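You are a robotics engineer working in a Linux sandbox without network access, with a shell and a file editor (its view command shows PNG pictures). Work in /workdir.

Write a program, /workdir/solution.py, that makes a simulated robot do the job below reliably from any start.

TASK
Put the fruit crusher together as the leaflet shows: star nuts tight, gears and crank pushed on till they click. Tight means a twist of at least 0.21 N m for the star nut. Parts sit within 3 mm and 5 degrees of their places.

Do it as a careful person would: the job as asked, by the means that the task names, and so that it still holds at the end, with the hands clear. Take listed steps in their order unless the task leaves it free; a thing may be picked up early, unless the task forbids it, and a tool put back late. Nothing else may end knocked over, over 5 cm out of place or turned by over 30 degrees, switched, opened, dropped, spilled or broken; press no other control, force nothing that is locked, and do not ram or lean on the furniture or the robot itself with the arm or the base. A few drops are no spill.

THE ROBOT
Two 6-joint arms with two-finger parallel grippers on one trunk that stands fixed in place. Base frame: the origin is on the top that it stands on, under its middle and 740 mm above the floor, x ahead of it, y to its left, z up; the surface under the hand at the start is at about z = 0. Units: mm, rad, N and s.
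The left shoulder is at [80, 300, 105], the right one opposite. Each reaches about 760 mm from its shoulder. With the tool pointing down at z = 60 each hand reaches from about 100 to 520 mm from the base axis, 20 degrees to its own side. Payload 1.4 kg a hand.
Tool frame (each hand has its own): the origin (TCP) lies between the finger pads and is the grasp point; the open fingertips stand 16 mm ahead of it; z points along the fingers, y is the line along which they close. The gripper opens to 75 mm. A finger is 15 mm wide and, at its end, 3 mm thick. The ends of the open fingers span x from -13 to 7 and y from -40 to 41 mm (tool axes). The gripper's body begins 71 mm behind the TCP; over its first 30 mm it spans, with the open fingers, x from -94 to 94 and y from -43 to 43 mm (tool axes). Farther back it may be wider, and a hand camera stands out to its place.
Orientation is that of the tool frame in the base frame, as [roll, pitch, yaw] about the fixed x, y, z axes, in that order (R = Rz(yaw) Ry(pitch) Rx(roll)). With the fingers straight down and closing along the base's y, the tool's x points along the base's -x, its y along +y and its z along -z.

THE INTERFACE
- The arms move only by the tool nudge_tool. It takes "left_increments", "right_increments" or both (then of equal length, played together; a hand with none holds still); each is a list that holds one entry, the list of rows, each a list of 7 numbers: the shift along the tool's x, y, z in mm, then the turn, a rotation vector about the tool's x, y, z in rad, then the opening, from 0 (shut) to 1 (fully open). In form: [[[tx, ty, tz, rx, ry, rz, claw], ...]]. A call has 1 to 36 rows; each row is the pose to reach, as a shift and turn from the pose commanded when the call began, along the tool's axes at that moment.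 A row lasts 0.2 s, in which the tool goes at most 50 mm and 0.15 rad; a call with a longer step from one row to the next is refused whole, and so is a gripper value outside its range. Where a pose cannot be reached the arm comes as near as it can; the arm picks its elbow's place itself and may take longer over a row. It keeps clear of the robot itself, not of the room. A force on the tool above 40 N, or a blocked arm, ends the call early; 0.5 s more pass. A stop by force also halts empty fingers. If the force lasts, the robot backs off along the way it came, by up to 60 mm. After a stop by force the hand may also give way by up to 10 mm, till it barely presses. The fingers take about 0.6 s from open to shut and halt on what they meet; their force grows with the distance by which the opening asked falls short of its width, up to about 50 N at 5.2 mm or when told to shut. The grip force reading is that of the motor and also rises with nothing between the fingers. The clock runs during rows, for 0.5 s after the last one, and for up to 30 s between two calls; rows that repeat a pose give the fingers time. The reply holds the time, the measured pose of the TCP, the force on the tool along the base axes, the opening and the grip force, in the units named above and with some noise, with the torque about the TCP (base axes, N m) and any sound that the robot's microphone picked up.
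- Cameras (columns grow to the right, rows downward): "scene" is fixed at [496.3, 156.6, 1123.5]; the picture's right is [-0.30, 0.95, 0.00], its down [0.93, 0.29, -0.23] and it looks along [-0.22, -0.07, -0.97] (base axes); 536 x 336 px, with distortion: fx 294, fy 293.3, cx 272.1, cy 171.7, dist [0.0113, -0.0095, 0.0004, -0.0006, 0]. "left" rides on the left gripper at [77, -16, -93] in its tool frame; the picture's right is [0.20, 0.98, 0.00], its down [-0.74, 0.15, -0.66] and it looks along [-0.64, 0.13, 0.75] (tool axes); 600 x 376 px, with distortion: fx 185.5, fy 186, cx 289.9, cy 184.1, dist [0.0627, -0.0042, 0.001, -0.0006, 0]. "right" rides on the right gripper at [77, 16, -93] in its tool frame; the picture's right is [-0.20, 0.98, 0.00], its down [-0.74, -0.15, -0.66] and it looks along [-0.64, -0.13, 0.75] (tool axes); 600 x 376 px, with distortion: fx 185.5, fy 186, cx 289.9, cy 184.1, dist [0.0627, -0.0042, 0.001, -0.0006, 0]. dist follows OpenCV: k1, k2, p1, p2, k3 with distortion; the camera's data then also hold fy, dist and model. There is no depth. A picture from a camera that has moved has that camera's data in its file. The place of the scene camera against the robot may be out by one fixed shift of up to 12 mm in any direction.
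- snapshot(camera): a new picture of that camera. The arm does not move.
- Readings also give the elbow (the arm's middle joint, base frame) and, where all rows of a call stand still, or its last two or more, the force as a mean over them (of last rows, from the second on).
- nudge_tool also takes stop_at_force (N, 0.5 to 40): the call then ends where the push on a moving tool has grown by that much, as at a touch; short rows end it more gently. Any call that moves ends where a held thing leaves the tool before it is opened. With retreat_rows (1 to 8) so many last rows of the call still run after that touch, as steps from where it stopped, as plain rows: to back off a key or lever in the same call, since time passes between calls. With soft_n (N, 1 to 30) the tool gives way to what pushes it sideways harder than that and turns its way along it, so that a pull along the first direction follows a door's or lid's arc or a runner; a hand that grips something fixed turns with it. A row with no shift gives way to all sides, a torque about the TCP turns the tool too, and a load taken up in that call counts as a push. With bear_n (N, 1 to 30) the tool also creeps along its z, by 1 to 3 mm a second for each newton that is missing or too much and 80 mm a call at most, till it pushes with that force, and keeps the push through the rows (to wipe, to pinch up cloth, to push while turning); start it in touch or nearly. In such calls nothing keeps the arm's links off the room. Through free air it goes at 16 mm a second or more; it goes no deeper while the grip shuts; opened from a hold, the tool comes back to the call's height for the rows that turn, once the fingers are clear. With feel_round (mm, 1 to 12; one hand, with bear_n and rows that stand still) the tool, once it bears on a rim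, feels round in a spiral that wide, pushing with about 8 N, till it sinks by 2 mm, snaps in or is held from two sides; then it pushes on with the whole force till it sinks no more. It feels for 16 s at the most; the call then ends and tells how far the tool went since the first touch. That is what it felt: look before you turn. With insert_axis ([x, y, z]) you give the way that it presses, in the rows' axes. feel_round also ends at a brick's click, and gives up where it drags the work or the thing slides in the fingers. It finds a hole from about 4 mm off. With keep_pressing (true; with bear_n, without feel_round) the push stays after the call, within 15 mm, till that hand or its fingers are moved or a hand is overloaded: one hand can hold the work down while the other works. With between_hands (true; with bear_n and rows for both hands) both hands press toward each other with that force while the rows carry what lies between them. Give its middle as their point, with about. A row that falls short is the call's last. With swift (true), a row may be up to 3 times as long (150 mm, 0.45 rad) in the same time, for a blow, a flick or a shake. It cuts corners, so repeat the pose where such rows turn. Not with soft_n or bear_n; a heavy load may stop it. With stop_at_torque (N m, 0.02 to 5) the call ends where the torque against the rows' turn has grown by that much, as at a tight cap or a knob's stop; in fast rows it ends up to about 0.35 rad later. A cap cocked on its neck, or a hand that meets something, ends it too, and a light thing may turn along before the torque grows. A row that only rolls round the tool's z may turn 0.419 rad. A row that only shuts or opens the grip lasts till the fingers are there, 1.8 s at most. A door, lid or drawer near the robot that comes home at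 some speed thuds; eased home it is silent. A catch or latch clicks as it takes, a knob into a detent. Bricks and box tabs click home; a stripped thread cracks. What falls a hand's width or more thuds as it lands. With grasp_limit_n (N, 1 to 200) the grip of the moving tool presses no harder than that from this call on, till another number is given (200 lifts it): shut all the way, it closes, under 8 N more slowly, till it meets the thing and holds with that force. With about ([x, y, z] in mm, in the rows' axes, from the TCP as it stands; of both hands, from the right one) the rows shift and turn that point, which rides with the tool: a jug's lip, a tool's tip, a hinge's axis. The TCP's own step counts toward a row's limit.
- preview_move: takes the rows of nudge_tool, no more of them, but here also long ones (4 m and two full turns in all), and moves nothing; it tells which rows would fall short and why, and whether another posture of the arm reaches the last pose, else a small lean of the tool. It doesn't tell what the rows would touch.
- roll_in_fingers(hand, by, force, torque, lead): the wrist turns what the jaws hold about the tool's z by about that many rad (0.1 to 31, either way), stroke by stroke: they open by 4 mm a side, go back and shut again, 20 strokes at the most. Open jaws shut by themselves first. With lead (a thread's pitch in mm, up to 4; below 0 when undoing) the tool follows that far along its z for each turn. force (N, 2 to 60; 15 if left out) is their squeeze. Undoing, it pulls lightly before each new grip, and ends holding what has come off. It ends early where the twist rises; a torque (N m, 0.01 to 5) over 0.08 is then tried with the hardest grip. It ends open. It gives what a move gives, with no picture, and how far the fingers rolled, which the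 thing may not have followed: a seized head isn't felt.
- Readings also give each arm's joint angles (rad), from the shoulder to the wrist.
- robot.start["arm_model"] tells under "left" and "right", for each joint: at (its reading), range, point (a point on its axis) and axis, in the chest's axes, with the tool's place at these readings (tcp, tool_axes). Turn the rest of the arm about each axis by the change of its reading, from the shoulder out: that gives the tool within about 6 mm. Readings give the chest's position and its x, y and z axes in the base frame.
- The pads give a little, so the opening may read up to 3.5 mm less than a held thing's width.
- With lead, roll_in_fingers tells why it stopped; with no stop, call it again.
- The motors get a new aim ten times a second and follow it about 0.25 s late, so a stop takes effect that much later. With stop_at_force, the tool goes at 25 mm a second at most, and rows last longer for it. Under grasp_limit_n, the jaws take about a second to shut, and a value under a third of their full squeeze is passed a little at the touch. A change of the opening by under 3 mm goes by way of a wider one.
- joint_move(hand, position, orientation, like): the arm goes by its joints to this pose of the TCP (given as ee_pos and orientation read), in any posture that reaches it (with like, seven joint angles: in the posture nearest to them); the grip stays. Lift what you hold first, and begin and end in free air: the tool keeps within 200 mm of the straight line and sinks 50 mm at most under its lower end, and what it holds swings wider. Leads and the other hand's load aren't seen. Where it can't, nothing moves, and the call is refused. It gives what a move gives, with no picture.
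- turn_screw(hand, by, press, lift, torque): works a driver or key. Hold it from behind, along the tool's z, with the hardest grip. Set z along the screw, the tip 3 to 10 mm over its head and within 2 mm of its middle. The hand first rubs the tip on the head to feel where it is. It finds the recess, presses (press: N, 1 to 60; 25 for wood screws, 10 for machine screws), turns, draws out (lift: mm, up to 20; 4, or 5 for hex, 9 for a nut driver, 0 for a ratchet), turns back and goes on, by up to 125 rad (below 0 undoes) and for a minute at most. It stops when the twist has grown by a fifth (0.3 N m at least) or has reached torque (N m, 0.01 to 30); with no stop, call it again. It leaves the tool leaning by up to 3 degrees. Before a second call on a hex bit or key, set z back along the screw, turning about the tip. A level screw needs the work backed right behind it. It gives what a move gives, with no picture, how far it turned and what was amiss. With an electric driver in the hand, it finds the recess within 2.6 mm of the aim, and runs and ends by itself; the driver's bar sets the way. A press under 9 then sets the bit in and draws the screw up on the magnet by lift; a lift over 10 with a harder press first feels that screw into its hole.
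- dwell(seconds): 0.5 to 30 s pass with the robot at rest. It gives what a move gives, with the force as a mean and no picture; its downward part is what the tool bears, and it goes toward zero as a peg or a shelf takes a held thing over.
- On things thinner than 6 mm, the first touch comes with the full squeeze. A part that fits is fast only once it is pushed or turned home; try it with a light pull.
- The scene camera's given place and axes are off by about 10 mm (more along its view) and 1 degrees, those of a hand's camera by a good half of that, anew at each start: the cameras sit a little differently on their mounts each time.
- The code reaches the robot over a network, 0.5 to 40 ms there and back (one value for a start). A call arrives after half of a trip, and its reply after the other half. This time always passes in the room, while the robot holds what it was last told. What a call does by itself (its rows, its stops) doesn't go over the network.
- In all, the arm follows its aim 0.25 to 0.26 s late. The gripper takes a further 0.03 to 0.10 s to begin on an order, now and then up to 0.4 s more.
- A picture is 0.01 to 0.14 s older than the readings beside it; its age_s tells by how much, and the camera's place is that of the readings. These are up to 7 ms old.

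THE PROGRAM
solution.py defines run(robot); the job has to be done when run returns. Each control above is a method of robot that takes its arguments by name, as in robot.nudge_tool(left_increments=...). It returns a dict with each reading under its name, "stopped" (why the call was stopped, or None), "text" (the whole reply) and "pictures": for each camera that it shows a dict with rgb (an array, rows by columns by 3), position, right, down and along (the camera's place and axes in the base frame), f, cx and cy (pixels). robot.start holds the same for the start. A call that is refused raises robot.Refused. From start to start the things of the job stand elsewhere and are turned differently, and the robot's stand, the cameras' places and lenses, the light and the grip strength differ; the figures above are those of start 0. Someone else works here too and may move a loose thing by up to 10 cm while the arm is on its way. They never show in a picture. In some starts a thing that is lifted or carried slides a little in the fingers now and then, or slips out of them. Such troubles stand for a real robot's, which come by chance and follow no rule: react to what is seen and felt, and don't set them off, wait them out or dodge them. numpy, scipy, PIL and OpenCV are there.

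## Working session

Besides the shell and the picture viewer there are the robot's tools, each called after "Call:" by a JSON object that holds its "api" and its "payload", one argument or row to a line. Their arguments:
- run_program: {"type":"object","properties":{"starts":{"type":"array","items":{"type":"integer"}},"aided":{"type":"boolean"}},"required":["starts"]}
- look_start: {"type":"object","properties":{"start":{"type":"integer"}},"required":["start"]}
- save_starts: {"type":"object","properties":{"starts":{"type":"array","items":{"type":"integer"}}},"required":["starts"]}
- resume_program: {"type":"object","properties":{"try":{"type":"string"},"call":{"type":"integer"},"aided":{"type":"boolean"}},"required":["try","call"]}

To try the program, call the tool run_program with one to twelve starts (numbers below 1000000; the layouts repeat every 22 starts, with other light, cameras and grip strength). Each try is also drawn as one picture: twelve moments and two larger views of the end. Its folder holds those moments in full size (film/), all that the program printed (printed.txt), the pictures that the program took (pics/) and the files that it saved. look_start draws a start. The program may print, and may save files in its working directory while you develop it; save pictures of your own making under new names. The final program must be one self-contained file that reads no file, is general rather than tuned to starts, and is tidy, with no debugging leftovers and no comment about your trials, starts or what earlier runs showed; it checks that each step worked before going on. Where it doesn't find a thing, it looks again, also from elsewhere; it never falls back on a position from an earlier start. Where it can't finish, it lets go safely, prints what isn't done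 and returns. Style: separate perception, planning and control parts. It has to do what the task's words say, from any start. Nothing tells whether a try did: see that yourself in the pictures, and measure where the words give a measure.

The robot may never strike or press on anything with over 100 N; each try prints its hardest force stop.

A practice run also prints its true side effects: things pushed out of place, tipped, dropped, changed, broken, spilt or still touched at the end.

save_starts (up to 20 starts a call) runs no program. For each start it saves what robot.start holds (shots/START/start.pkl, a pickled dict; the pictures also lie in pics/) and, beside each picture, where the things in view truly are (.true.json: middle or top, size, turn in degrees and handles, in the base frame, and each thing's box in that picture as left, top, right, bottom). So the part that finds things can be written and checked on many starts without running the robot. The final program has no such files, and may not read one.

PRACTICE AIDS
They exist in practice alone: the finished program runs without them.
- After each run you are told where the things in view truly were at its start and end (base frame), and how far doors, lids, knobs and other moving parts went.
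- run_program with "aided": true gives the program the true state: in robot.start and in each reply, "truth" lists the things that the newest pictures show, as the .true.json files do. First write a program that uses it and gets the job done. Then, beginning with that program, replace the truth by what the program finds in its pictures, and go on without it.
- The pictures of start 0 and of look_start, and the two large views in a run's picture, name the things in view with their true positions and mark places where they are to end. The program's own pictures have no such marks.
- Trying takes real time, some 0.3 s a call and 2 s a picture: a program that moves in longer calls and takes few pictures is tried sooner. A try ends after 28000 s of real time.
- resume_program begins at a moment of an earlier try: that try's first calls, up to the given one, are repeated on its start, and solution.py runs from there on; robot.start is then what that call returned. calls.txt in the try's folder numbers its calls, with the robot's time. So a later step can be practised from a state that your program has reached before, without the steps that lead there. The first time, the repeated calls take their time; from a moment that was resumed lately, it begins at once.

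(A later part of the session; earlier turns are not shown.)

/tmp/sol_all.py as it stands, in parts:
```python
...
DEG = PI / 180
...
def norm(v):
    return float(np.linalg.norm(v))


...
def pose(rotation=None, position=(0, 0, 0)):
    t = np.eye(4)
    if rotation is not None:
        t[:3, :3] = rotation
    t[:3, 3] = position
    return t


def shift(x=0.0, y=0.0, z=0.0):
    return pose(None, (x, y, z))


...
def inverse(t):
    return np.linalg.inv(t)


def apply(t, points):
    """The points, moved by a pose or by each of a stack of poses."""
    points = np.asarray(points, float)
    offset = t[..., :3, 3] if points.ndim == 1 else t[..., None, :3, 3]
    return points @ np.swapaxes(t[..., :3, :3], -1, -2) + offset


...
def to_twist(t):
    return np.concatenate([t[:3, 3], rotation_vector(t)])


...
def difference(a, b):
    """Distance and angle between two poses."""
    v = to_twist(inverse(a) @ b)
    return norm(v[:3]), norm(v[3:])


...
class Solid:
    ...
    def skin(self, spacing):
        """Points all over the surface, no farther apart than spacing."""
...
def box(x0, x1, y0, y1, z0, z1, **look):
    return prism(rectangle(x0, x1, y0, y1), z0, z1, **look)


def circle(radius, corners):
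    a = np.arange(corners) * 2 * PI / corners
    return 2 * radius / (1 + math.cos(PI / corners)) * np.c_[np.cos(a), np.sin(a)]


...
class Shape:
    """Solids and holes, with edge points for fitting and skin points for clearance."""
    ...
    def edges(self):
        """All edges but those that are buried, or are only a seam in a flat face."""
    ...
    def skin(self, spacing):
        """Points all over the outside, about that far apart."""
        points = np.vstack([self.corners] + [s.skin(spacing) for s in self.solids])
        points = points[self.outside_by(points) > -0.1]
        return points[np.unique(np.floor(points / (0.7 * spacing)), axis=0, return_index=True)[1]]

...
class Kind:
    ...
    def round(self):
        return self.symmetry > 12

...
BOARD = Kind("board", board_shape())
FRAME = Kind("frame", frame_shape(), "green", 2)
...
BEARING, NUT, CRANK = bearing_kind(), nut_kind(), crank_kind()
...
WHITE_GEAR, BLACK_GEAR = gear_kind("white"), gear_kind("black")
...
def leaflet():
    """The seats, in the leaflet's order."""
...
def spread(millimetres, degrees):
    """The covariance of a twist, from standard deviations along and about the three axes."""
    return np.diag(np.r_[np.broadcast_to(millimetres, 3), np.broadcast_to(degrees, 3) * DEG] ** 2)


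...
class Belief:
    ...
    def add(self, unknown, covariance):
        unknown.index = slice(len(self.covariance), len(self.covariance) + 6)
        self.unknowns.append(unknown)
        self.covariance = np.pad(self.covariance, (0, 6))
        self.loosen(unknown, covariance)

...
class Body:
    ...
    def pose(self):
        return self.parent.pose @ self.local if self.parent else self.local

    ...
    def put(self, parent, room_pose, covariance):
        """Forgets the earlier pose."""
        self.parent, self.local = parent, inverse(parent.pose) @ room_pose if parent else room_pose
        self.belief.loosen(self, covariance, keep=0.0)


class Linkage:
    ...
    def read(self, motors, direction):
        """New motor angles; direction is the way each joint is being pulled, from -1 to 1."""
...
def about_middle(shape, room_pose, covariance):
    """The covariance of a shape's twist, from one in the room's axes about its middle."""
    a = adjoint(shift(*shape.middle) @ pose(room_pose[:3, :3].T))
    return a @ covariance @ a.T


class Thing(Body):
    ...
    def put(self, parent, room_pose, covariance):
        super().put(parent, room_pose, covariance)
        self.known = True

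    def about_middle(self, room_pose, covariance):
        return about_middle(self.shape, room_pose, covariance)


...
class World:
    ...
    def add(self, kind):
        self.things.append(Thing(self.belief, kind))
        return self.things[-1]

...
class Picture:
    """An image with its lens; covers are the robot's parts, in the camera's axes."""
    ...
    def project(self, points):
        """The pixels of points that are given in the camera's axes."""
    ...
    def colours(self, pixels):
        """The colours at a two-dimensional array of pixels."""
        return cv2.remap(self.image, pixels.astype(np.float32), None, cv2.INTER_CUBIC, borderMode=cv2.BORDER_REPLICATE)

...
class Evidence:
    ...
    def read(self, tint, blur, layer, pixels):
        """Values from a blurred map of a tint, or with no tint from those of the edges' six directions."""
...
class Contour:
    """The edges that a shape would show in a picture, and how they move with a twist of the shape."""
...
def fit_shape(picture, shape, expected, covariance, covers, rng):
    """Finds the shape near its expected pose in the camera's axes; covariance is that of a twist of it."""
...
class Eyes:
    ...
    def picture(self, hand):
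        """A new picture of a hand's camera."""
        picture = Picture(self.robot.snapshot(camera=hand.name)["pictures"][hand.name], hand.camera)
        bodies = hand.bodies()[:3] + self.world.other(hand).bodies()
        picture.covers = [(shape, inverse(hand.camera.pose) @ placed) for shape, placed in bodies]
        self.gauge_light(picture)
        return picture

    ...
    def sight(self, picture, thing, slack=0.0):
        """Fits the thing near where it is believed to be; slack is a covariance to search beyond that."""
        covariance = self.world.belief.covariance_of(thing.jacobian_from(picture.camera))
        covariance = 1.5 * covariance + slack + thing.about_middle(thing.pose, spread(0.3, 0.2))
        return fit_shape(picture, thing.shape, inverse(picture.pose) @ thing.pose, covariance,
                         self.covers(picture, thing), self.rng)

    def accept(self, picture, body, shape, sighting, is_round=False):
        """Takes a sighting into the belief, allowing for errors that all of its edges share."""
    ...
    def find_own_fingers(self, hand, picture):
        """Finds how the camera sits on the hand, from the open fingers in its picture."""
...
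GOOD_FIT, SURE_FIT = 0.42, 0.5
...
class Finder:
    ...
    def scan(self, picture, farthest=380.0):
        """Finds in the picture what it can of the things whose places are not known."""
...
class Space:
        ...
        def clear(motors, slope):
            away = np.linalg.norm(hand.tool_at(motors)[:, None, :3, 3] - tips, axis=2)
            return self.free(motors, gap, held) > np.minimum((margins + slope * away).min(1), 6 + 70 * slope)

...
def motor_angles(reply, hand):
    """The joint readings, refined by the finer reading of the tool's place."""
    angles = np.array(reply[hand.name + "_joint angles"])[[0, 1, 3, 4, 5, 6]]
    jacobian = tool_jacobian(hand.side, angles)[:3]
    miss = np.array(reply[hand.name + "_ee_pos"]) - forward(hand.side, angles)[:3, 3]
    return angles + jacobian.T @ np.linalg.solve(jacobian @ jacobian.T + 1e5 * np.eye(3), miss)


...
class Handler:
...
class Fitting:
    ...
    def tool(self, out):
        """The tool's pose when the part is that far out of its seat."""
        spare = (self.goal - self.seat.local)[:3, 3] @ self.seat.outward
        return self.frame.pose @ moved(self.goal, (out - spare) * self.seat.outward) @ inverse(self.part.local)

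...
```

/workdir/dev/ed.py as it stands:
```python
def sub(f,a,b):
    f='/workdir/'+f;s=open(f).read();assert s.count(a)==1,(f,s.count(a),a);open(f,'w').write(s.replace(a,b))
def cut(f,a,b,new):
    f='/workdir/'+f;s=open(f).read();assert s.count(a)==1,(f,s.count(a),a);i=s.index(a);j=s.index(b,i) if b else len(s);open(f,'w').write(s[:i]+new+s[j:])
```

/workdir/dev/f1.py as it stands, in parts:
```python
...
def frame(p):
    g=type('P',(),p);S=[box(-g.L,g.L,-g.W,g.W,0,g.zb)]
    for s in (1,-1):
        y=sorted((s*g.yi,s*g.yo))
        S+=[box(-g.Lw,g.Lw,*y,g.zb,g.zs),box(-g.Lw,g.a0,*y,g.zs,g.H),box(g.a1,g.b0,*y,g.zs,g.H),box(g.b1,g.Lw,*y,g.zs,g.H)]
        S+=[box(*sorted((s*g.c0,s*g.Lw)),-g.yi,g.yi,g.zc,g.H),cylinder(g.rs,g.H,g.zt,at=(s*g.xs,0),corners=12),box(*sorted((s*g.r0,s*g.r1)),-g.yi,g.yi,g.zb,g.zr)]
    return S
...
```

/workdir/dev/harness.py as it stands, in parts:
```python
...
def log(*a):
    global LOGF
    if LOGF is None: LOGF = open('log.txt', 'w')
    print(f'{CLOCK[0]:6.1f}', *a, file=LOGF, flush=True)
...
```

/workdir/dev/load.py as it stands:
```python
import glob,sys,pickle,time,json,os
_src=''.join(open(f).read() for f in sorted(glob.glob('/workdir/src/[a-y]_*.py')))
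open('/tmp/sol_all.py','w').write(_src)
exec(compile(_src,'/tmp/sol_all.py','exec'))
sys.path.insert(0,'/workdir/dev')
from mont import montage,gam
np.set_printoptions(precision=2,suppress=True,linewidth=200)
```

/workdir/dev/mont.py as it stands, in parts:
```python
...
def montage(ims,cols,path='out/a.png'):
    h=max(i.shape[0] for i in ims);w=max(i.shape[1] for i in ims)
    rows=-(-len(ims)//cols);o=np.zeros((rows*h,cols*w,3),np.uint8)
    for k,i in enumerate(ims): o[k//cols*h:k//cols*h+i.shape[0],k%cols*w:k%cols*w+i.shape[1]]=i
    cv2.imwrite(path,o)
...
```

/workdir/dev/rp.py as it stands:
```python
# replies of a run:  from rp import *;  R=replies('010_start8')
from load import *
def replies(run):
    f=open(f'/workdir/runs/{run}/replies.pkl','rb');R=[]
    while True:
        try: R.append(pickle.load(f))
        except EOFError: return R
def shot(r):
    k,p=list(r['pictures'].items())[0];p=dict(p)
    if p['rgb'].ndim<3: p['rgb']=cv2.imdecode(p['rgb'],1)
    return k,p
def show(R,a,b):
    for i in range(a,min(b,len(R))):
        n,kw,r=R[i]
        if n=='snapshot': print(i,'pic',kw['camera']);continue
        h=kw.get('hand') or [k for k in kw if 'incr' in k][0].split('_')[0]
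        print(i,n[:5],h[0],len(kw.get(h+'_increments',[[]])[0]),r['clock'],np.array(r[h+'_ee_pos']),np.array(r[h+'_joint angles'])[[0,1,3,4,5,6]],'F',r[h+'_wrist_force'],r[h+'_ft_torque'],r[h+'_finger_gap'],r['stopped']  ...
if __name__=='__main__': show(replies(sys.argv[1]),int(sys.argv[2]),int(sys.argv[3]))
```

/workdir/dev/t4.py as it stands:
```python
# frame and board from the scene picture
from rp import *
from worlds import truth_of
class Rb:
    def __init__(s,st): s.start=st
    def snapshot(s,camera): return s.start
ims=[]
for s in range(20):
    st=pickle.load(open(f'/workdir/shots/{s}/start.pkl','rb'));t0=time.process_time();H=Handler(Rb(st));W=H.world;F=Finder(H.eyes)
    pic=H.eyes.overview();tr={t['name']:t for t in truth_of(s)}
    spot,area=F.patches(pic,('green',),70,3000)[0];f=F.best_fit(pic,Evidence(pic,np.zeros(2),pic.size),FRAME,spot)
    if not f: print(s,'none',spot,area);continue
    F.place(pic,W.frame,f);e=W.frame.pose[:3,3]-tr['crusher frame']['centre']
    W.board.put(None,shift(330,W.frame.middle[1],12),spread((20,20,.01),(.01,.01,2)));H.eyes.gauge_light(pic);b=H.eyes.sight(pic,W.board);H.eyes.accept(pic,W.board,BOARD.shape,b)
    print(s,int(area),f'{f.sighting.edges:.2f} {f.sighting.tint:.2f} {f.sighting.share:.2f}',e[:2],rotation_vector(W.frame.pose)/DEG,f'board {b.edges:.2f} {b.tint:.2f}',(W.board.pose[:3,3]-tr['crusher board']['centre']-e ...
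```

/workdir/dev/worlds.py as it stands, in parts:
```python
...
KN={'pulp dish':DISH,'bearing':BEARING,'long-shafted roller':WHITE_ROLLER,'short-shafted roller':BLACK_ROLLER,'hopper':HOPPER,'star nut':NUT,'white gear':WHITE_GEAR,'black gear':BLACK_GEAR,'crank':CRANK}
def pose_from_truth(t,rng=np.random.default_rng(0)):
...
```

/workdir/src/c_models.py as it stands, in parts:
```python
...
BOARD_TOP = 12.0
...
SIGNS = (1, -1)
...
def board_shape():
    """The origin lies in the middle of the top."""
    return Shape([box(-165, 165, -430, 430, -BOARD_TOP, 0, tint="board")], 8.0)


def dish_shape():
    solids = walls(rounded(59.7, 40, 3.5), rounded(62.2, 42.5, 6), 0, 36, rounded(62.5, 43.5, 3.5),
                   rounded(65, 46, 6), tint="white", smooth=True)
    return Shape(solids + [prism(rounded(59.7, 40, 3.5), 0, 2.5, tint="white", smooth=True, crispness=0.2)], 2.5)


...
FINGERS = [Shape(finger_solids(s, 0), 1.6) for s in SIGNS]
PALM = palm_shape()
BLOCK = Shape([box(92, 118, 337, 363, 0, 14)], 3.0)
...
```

```bash
cd /workdir/dev && cat > replay.py <<'EOF'
# replays a run's readings and pictures through the belief (frame only); yields (index, H, hand, picture, truth)
from rp import *
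class Rb:
    def __init__(s,st): s.start=st;s.next=None
    def snapshot(s,camera): return s.next
def pictures(run,until=1e9,fingers=True):
    R=replies(run);st=R[0][2];rb=Rb(st);H=Handler(rb);W=H.world;tr={t['name']:t for t in st['truth']};F=tr['crusher frame']['centre']
    W.board.put(None,shift(*tr['crusher board']['centre'][:2],12),spread((2,2,.01),(.01,.01,.2)));W.frame.put(None,shift(F[0],F[1],12),spread((.3,.3,.05),(.03,.03,.1)));done=set()
    for i,(n,kw,r) in enumerate(R[1:],1):
        if i>until: return
        if n!='snapshot':
            for h,a in H.arms.items():
                d=motor_angles(r,h)-h.motors;a.direction=np.where(np.abs(d)>.002,np.sign(d),a.direction)
            H.read(r);continue
        k,p=shot(r)
        if k=='scene': continue
        rb.next={'pictures':{k:p}};hand=W.hands[k=='right'];pic=H.eyes.picture(hand)
        if k not in done: done.add(k);H.eyes.find_own_fingers(hand,pic);continue
        s=H.eyes.sight(pic,W.frame)
        if s.score>GOOD_FIT and s.length>40: H.eyes.accept(pic,W.frame,FRAME.shape,s)
        yield i,H,hand,pic,r.get('truth')
def draw(pic,items,sc=1.):
    im=cv2.resize(gam(pic.image.clip(0,255)[:,:,::-1],.7),None,fx=sc,fy=sc,interpolation=cv2.INTER_CUBIC)
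    for shape,placed,text in items:
        c=Contour(pic,shape,inverse(pic.pose)@placed,pic.covers,600)
        for p in (c.pixels+.5)*sc: cv2.circle(im,(int(p[0]),int(p[1])),0,(255,255,0),-1)
        if text and len(c.pixels): cv2.putText(im,text,tuple(((c.pixels.min(0)-[0,3])*sc).astype(int).tolist()),0,.4,(0,255,255),1)
    return im
EOF
cat > t5.py <<'EOF'
from replay import *
ims=[]
for run in ('010_start13','010_start8'):
  for i,H,hand,pic,tr in pictures(run,130):
    W=H.world;exp=inverse(pic.pose)@W.board.pose
    if i<22 or i%7==0:
        s=H.eyes.sight(pic,W.board);print(i,f'{s.edges:.2f} {s.tint:.2f} {s.length:.0f}',to_twist(inverse(exp)@s.placed)[:3])
    if i<22 and i>7 and run=='010_start13': ims.append(draw(pic,[(BOARD.shape,W.board.pose,''),(BLOCK,W.board.pose,'')],1.1))
montage(ims[:4],2,'/workdir/out/a.png')
EOF
export OMP_NUM_THREADS=1 OPENBLAS_NUM_THREADS=1; python t5.py
```

```text
6 0.74 0.09 300 [ 0.46 -1.22 -0.9 ]
8 0.82 0.16 473 [-0.49  0.99 -0.25]
10 0.85 0.12 342 [ 0.43 -0.05 -1.39]
14 0.89 0.19 288 [-1.03 -1.09 -0.16]
16 0.85 0.29 690 [ 0.1   0.6  -0.57]
18 0.87 0.32 462 [ 0.21 -0.41 -1.69]
21 0.69 0.15 323 [ 0.31 -0.22 -0.02]
56 0.85 0.14 495 [-1.31 -0.29 -0.08]
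77 0.86 0.11 488 [-0.86  0.58 -0.01]
91 0.85 0.36 616 [-0.68  1.35  1.61]
98 0.89 0.33 635 [-1.55  2.2   3.42]
119 0.83 0.12 499 [-1.    0.93 -0.1 ]
126 0.78 0.10 486 [-1.06  0.93 -0.11]
6 0.76 0.13 367 [ 0.18  0.18 -0.58]
8 0.72 0.18 570 [-0.79  1.22 -0.23]
10 0.86 0.32 462 [-0.14  0.43 -1.43]
15 0.83 0.27 450 [-0.26  0.7  -0.42]
17 0.81 0.21 582 [ 0.06  0.94 -0.52]
19 0.90 0.27 431 [-0.01  0.11 -1.64]
56 0.83 0.16 485 [-0.44  1.06 -0.2 ]
77 0.90 0.41 494 [ 0.86  0.17 -0.03]
91 0.97 0.23 661 [0.15 3.03 0.01]
119 0.74 0.15 513 [-0.6   0.69 -0.05]
```

View /workdir/out/a.png

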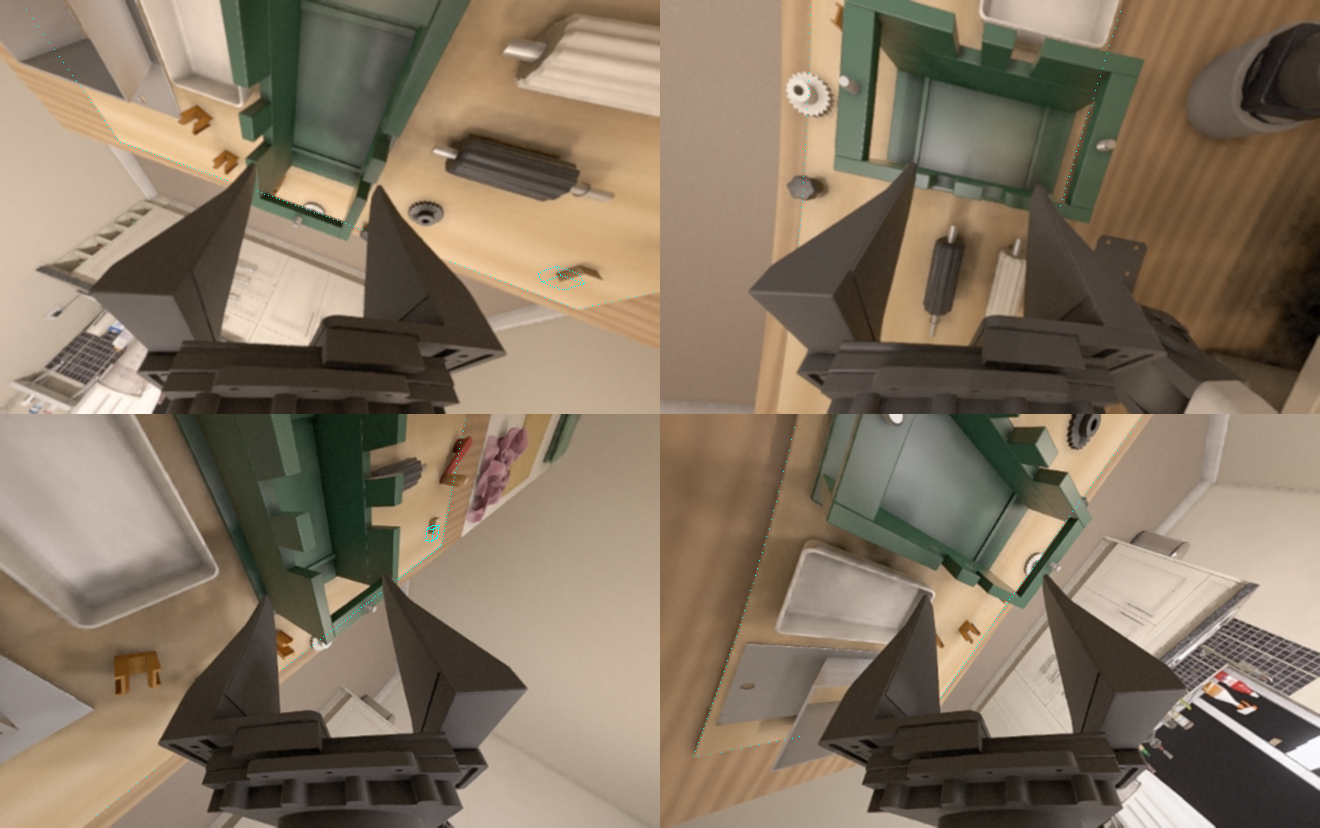

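```bash
cd /workdir && python - <<'EOF'
import sys;sys.path.insert(0,'dev')
from ed import *
cut('src/c_models.py','''    """The origin lies in the middle of the top."""''','def dish_shape','''    """The origin lies in the middle of the top. The far edge does not stand out from the table's rim."""
    shape = Shape([box(-165, 165, -430, 430, -BOARD_TOP, 0, tint="board")], 8.0)
    shape.edges = shape.edges[shape.edges.points[:, 0] < 160]
    return shape


''')
EOF
cd dev; export OMP_NUM_THREADS=1 OPENBLAS_NUM_THREADS=1; sed -i 's/print(s,int(area).*/print(s,f"{b.edges:.2f} {b.tint:.2f}",np.round((W.board.pose[:3,3]-tr["crusher board"]["centre"]-e)[:2]),end=" | ")/' t4.py; python t4.py
cat > t6.py <<'EOF'
from replay import *
from worlds import KN,pose_from_truth
def err(th,truth):
    c=[t for t in truth if t['name'] in KN];t=min(c,key=lambda t:norm(t['centre']-th.middle));T=pose_from_truth(t)
    a=min(difference(pose(T[:3,:3]),pose((th.pose@S)[:3,:3]))[1] for S in th.kind.symmetries)/DEG
    return KN[t['name']] is th.kind,norm(t['centre']-th.middle),a,t['name']
LOG=[];_bf=Finder.best_fit
def bf(s,pic,ev,kind,spot):
    f=_bf(s,pic,ev,kind,spot);LOG.append((kind.name,spot,f));return f
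Finder.best_fit=bf
if __name__=='__main__':
  for run in sys.argv[1:]:
    parts=None;truth=replies(run)[0][2]['truth'];ims=[]
    for i,H,hand,pic,tr in pictures(run,21):
        W=H.world;F=Finder(H.eyes)
        if parts is None: parts=[W.add(s.kind) for s in leaflet()]
        for p in parts: p.known=False
        LOG.clear();t0=time.process_time();cov=W.belief.covariance.copy();F.scan(pic);o=''
        for p in parts:
            if p.known:
                ok,d,a,n=err(p,truth);f=min((f for k,s,f in LOG if f and k==p.kind.name),key=lambda f:norm(apply(pic.pose@f.sighting.placed,p.shape.middle)-p.middle)).sighting
                o+=f" | {p.kind.name[:1]+p.kind.name.split()[-1][:4]} {f.edges:.2f},{f.tint:.2f} {d:.0f}mm {a:.0f}d"+('' if ok and d<8 else ' WRONG '+n)
        print(run[4:],i,f'{time.process_time()-t0:.1f}s',o)
        ims.append(draw(pic,[(p.shape,p.pose,p.kind.name) for p in parts if p.known],1.1))
        for p in parts: p.known=False
    montage(ims,2,f'/workdir/out/d_{run}.png')
EOF
python t6.py 010_start13 010_start8 010_start5 010_start10
```

```text
0 0.73 0.35 [-2. -3.] | 1 0.77 0.24 [-4. -3.] | 2 0.85 0.39 [ 4. -2.] | 3 0.87 0.39 [-0. -4.] | 4 0.87 0.43 [-3. -5.] | 5 0.56 0.18 [11. -9.] | 6 0.85 0.26 [ 3. -3.] | 7 0.79 0.31 [-3. 34.] | 8 0.66 0.54 [-51.  15.] | 9 0.91 0.45 [-2. -4.] | 10 0.82 0.41 [ 1. -4.] | 11 0.83 0.41 [ 1. -5.] | 12 0.88 0.44 [-5. -3.] | 13 0.64 0.45 [-2. -4.] | 14 0.91 0.49 [ 4. -3.] | 15 0.91 0.37 [-2. -3.] | 16 0.87 0.41 [ 3. -4.] | 17 0.86 0.36 [ 2. -6.] | 18 0.81 0.45 [-8. -3.] | 19 0.84 0.30 [-1. -2.] | start13 6 0.7s  | bbear 0.67,0.53 8mm 96d
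start13 8 8.6s  | bbear 0.75,0.82 0mm 1d | wroll 0.56,0.45 4mm 1d | broll 0.62,0.27 59mm 90d WRONG pulp dish | wgear 0.82,0.41 2mm 5d WRONG black gear
start13 10 11.9s  | wroll 0.58,0.53 1mm 1d | broll 0.70,0.52 1mm 0d | snut 0.76,0.30 12mm 16d WRONG star nut
start13 14 6.1s  | pdish 0.82,0.78 1mm 0d | bbear 0.48,0.67 4mm 91d | bbear 0.84,0.88 2mm 0d
start13 16 2.0s  | bbear 0.76,0.91 0mm 0d | bgear 0.92,0.19 0mm 4d
start13 18 12.5s  | bbear 0.76,0.89 1mm 0d | bbear 0.82,0.91 0mm 1d | snut 0.82,0.32 9mm 14d WRONG star nut | wgear 0.77,0.50 2mm 3d | bgear 0.76,0.46 0mm 7d
start13 21 5.3s  | bbear 0.81,0.95 2mm 1d | bbear 0.62,0.49 34mm 107d WRONG bearing
start8 6 4.8s 
start8 8 5.4s  | bbear 0.70,0.81 0mm 0d | broll 0.66,0.59 1mm 1d
start8 10 4.1s  | pdish 0.68,0.84 1mm 1d
start8 15 7.3s  | bbear 0.50,0.55 17mm 180d WRONG bearing
start8 17 8.9s  | pdish 0.82,0.52 1mm 0d | broll 0.72,0.52 2mm 0d
start8 19 6.9s  | pdish 0.65,0.75 1mm 1d
start5 6 10.4s  | broll 0.74,0.54 3mm 0d | bgear 0.71,0.71 9mm 2d WRONG black gear | ccran 0.52,0.69 1mm 0d
start5 8 9.9s  | bbear 0.70,0.79 0mm 1d | bbear 0.85,0.87 0mm 3d | wroll 0.55,0.54 4mm 0d | broll 0.70,0.57 1mm 0d | ccran 0.58,0.77 2mm 1d
start5 10 7.0s  | bbear 0.86,0.68 3mm 1d | broll 0.70,0.61 1mm 0d | ccran 0.60,0.74 1mm 2d
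start5 14 4.9s  | bbear 0.66,0.70 8mm 159d
start5 16 7.2s  | pdish 0.78,0.52 1mm 0d | bbear 0.62,0.75 2mm 19d | bbear 0.62,0.60 0mm 1d | broll 0.60,0.56 2mm 0d | ccran 0.53,0.75 3mm 1d
start5 18 8.1s  | pdish 0.55,0.74 0mm 1d | bbear 0.64,0.52 14mm 95d WRONG bearing
start5 21 6.4s  | pdish 0.67,0.34 2mm 1d
start10 6 7.3s  | broll 0.89,0.72 2mm 0d | bgear 0.89,0.62 1mm 4d
start10 8 5.2s  | wroll 0.64,0.51 2mm 0d | broll 0.71,0.66 1mm 0d | bgear 0.93,0.75 1mm 2d
start10 10 8.0s  | wroll 0.76,0.59 1mm 1d | broll 0.71,0.70 1mm 0d
start10 14 5.4s 
start10 16 3.5s  | broll 0.72,0.60 3mm 0d | hhopp 0.65,0.66 6mm 1d | bgear 0.81,0.67 1mm 3d
start10 18 10.0s  | pdish 0.74,0.52 39mm 90d WRONG pulp dish | wgear 0.65,0.40 1mm 5d WRONG black gear
start10 21 9.2s 
```

```bash
cd /workdir/dev && cat > t7.py <<'EOF'
# cache pictures with poses + truth
from replay import *
from worlds import KN,pose_from_truth
D=[]
for run in sorted(os.listdir('/workdir/runs')):
    if run[:3] not in('009','010'): continue
    for i,H,hand,pic,tr in pictures(run):
        D.append(dict(run=run,i=i,image=pic.image.clip(0,255).round().astype(np.uint8),pose=pic.pose,focal=pic.focal,centre=pic.centre,dist=pic.distortion,colour=pic.board_colour,truth=tr,gap=hand.gap,tool=inverse(hand.camera.pose)@hand.tool.pose,board=H.world.board.pose,frame=H.world.frame.pose))
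pickle.dump(D,open('/workdir/out/pics1.pkl','wb'));print(len(D))
EOF
cat > cache.py <<'EOF'
from worlds import *
class Cam:
    def __init__(s,p): s.pose=p
def cached(name='pics1'):
    for d in pickle.load(open(f'/workdir/out/{name}.pkl','rb')):
        p=Picture.__new__(Picture);p.image=d['image'].astype(np.float32);p.size=np.array([600,376]);p.focal=d['focal'];p.centre=d['centre'];p.distortion=d['dist'];p.camera=Cam(d['pose']);p.board_colour=d['colour']
        p.covers=[(f,d['tool']@shift(y=s*d['gap']/2)) for f,s in zip(FINGERS,SIGNS)]+[(PALM,d['tool'])];yield d,p
EOF
cat > t8.py <<'EOF'
from cache import *
out={}
for d,p in cached():
    back=inverse(p.pose);cov=p.covers+[(FRAME.shape,back@d['frame'])]
    for t in d['truth'] or []:
        k=KN.get(t['name'])
        if k not in(WHITE_GEAR,BLACK_GEAR,NUT): continue
        v=p.pose[:3,3]-t['centre'];T=pose_from_truth(t)
        if norm(v)>380 or v[2]/norm(v)<.55: continue
        s=fit_shape(p,k.shape,back@T,about_middle(k.shape,T,spread(3,(3,3,10))),cov,np.random.default_rng(0))
        if s.share<.9 or s.edges<.5: continue
        pts=apply(s.placed,k.shape.middle+.75*(k.shape.skin(3)-k.shape.middle)*[1,1,.9]);px=p.project(pts);c=p.colours(px[None])[0];L=np.log((c+4)/(p.board_colour+4))
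        m=px.mean(0);crop=cv2.resize(cv2.getRectSubPix(p.image,(48,48),tuple(m.tolist())),(96,96),interpolation=cv2.INTER_CUBIC).clip(0,255)[:,:,::-1].astype(np.uint8).copy()
        q=np.percentile(L[:,1],[15,50,85]);cv2.putText(crop,f'{q[0]:.1f} {q[1]:.1f}',(2,10),0,.35,(0,255,255),1);cv2.putText(crop,f'{s.edges:.2f} {s.tint:.2f}',(2,92),0,.35,(0,255,255),1)
        out.setdefault(k.name,[]).append((q[1],q,np.median(L[:,2]-L[:,0]),crop))
ims=[]
for n,v in out.items():
    v.sort(key=lambda x:x[0]*(1 if 'white' in n else -1));print(n,len(v),np.percentile([x[1] for x in v],[0,10,50,90,100],axis=0).T,np.percentile([x[2] for x in v],[0,50,100]))
    ims+=[x[3] for x in v[:13]]+[np.zeros((96,96,3),np.uint8)]*max(13-len(v),0)
montage(ims,13,'/workdir/out/a.png')
EOF
export OMP_NUM_THREADS=1 OPENBLAS_NUM_THREADS=1; python t7.py && python t8.py
```

```text
207
white gear 8 [[-0.36 -0.35 -0.21 -0.05 -0.05]
 [ 0.16  0.17  0.36  0.62  0.63]
 [ 0.32  0.32  0.54  0.76  0.76]] [0.28 0.35 0.41]
black gear 8 [[-2.04 -1.98 -1.87 -1.68 -1.44]
 [-1.02 -0.99 -0.87 -0.64 -0.42]
 [-0.73 -0.62 -0.45 -0.27 -0.12]] [0.28 0.34 0.39]
star nut 5 [[-1.69 -1.52 -1.27 -1.15 -1.13]
 [-1.16 -0.85 -0.37 -0.3  -0.3 ]
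 [-0.79 -0.51 -0.08 -0.08 -0.08]] [0.15 0.25 0.38]
```

```bash
cd /workdir; ls; wc -l src/*.py dev/*.py
```

```text
dev
out
pics
runs
shots
solution.py
src
start0
   151 src/a_geometry.py
   183 src/b_solids.py
   127 src/c_models.py
   181 src/d_kinds.py
    88 src/e_kinematics.py
   145 src/f_belief.py
    79 src/g_world.py
   250 src/h_pictures.py
    82 src/i_eyes.py
   109 src/j_finding.py
   122 src/k_space.py
   187 src/l_plans.py
   143 src/m_arms.py
    83 src/n_handling.py
    82 src/o_mounting.py
     5 dev/build.py
     7 dev/cache.py
    16 dev/crops.py
     4 dev/ed.py
    27 dev/ex1.py
    31 dev/ex2.py
    39 dev/ex3.py
    45 dev/ex4.py
    18 dev/f1.py
     9 dev/f2.py
    14 dev/f3.py
    44 dev/f4.py
    12 dev/f5.py
    55 dev/f6.py
    61 dev/f7.py
    16 dev/g1.py
    23 dev/g2.py
     9 dev/g3.py
    18 dev/g4.py
    16 dev/g5.py
    40 dev/g6.py
     7 dev/g7.py
    49 dev/h1.py
   112 dev/harness.py
    42 dev/kin.py
    24 dev/leaf.py
     7 dev/load.py
    40 dev/mock.py
    29 dev/mock0.py
    16 dev/mont.py
    26 dev/n1.py
   129 dev/old_solids.py
     8 dev/ov.py
    21 dev/p1.py
    21 dev/p2.py
    13 dev/q1.py
    16 dev/q2.py
    14 dev/q3.py
     7 dev/q4.py
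    28 dev/replay.py
    18 dev/rp.py
    13 dev/sheet.py
    88 dev/survey_lib.py
    32 dev/t1.py
     7 dev/t2.py
    26 dev/t3.py
    15 dev/t4.py
     9 dev/t5.py
    26 dev/t6.py
     9 dev/t7.py
    20 dev/t8.py
    13 dev/tri.py
     6 dev/v.py
   100 dev/vis0.py
    22 dev/worlds.py
    40 dev/x1.py
    24 dev/x2.py
     8 dev/z.py
  3606 total
```

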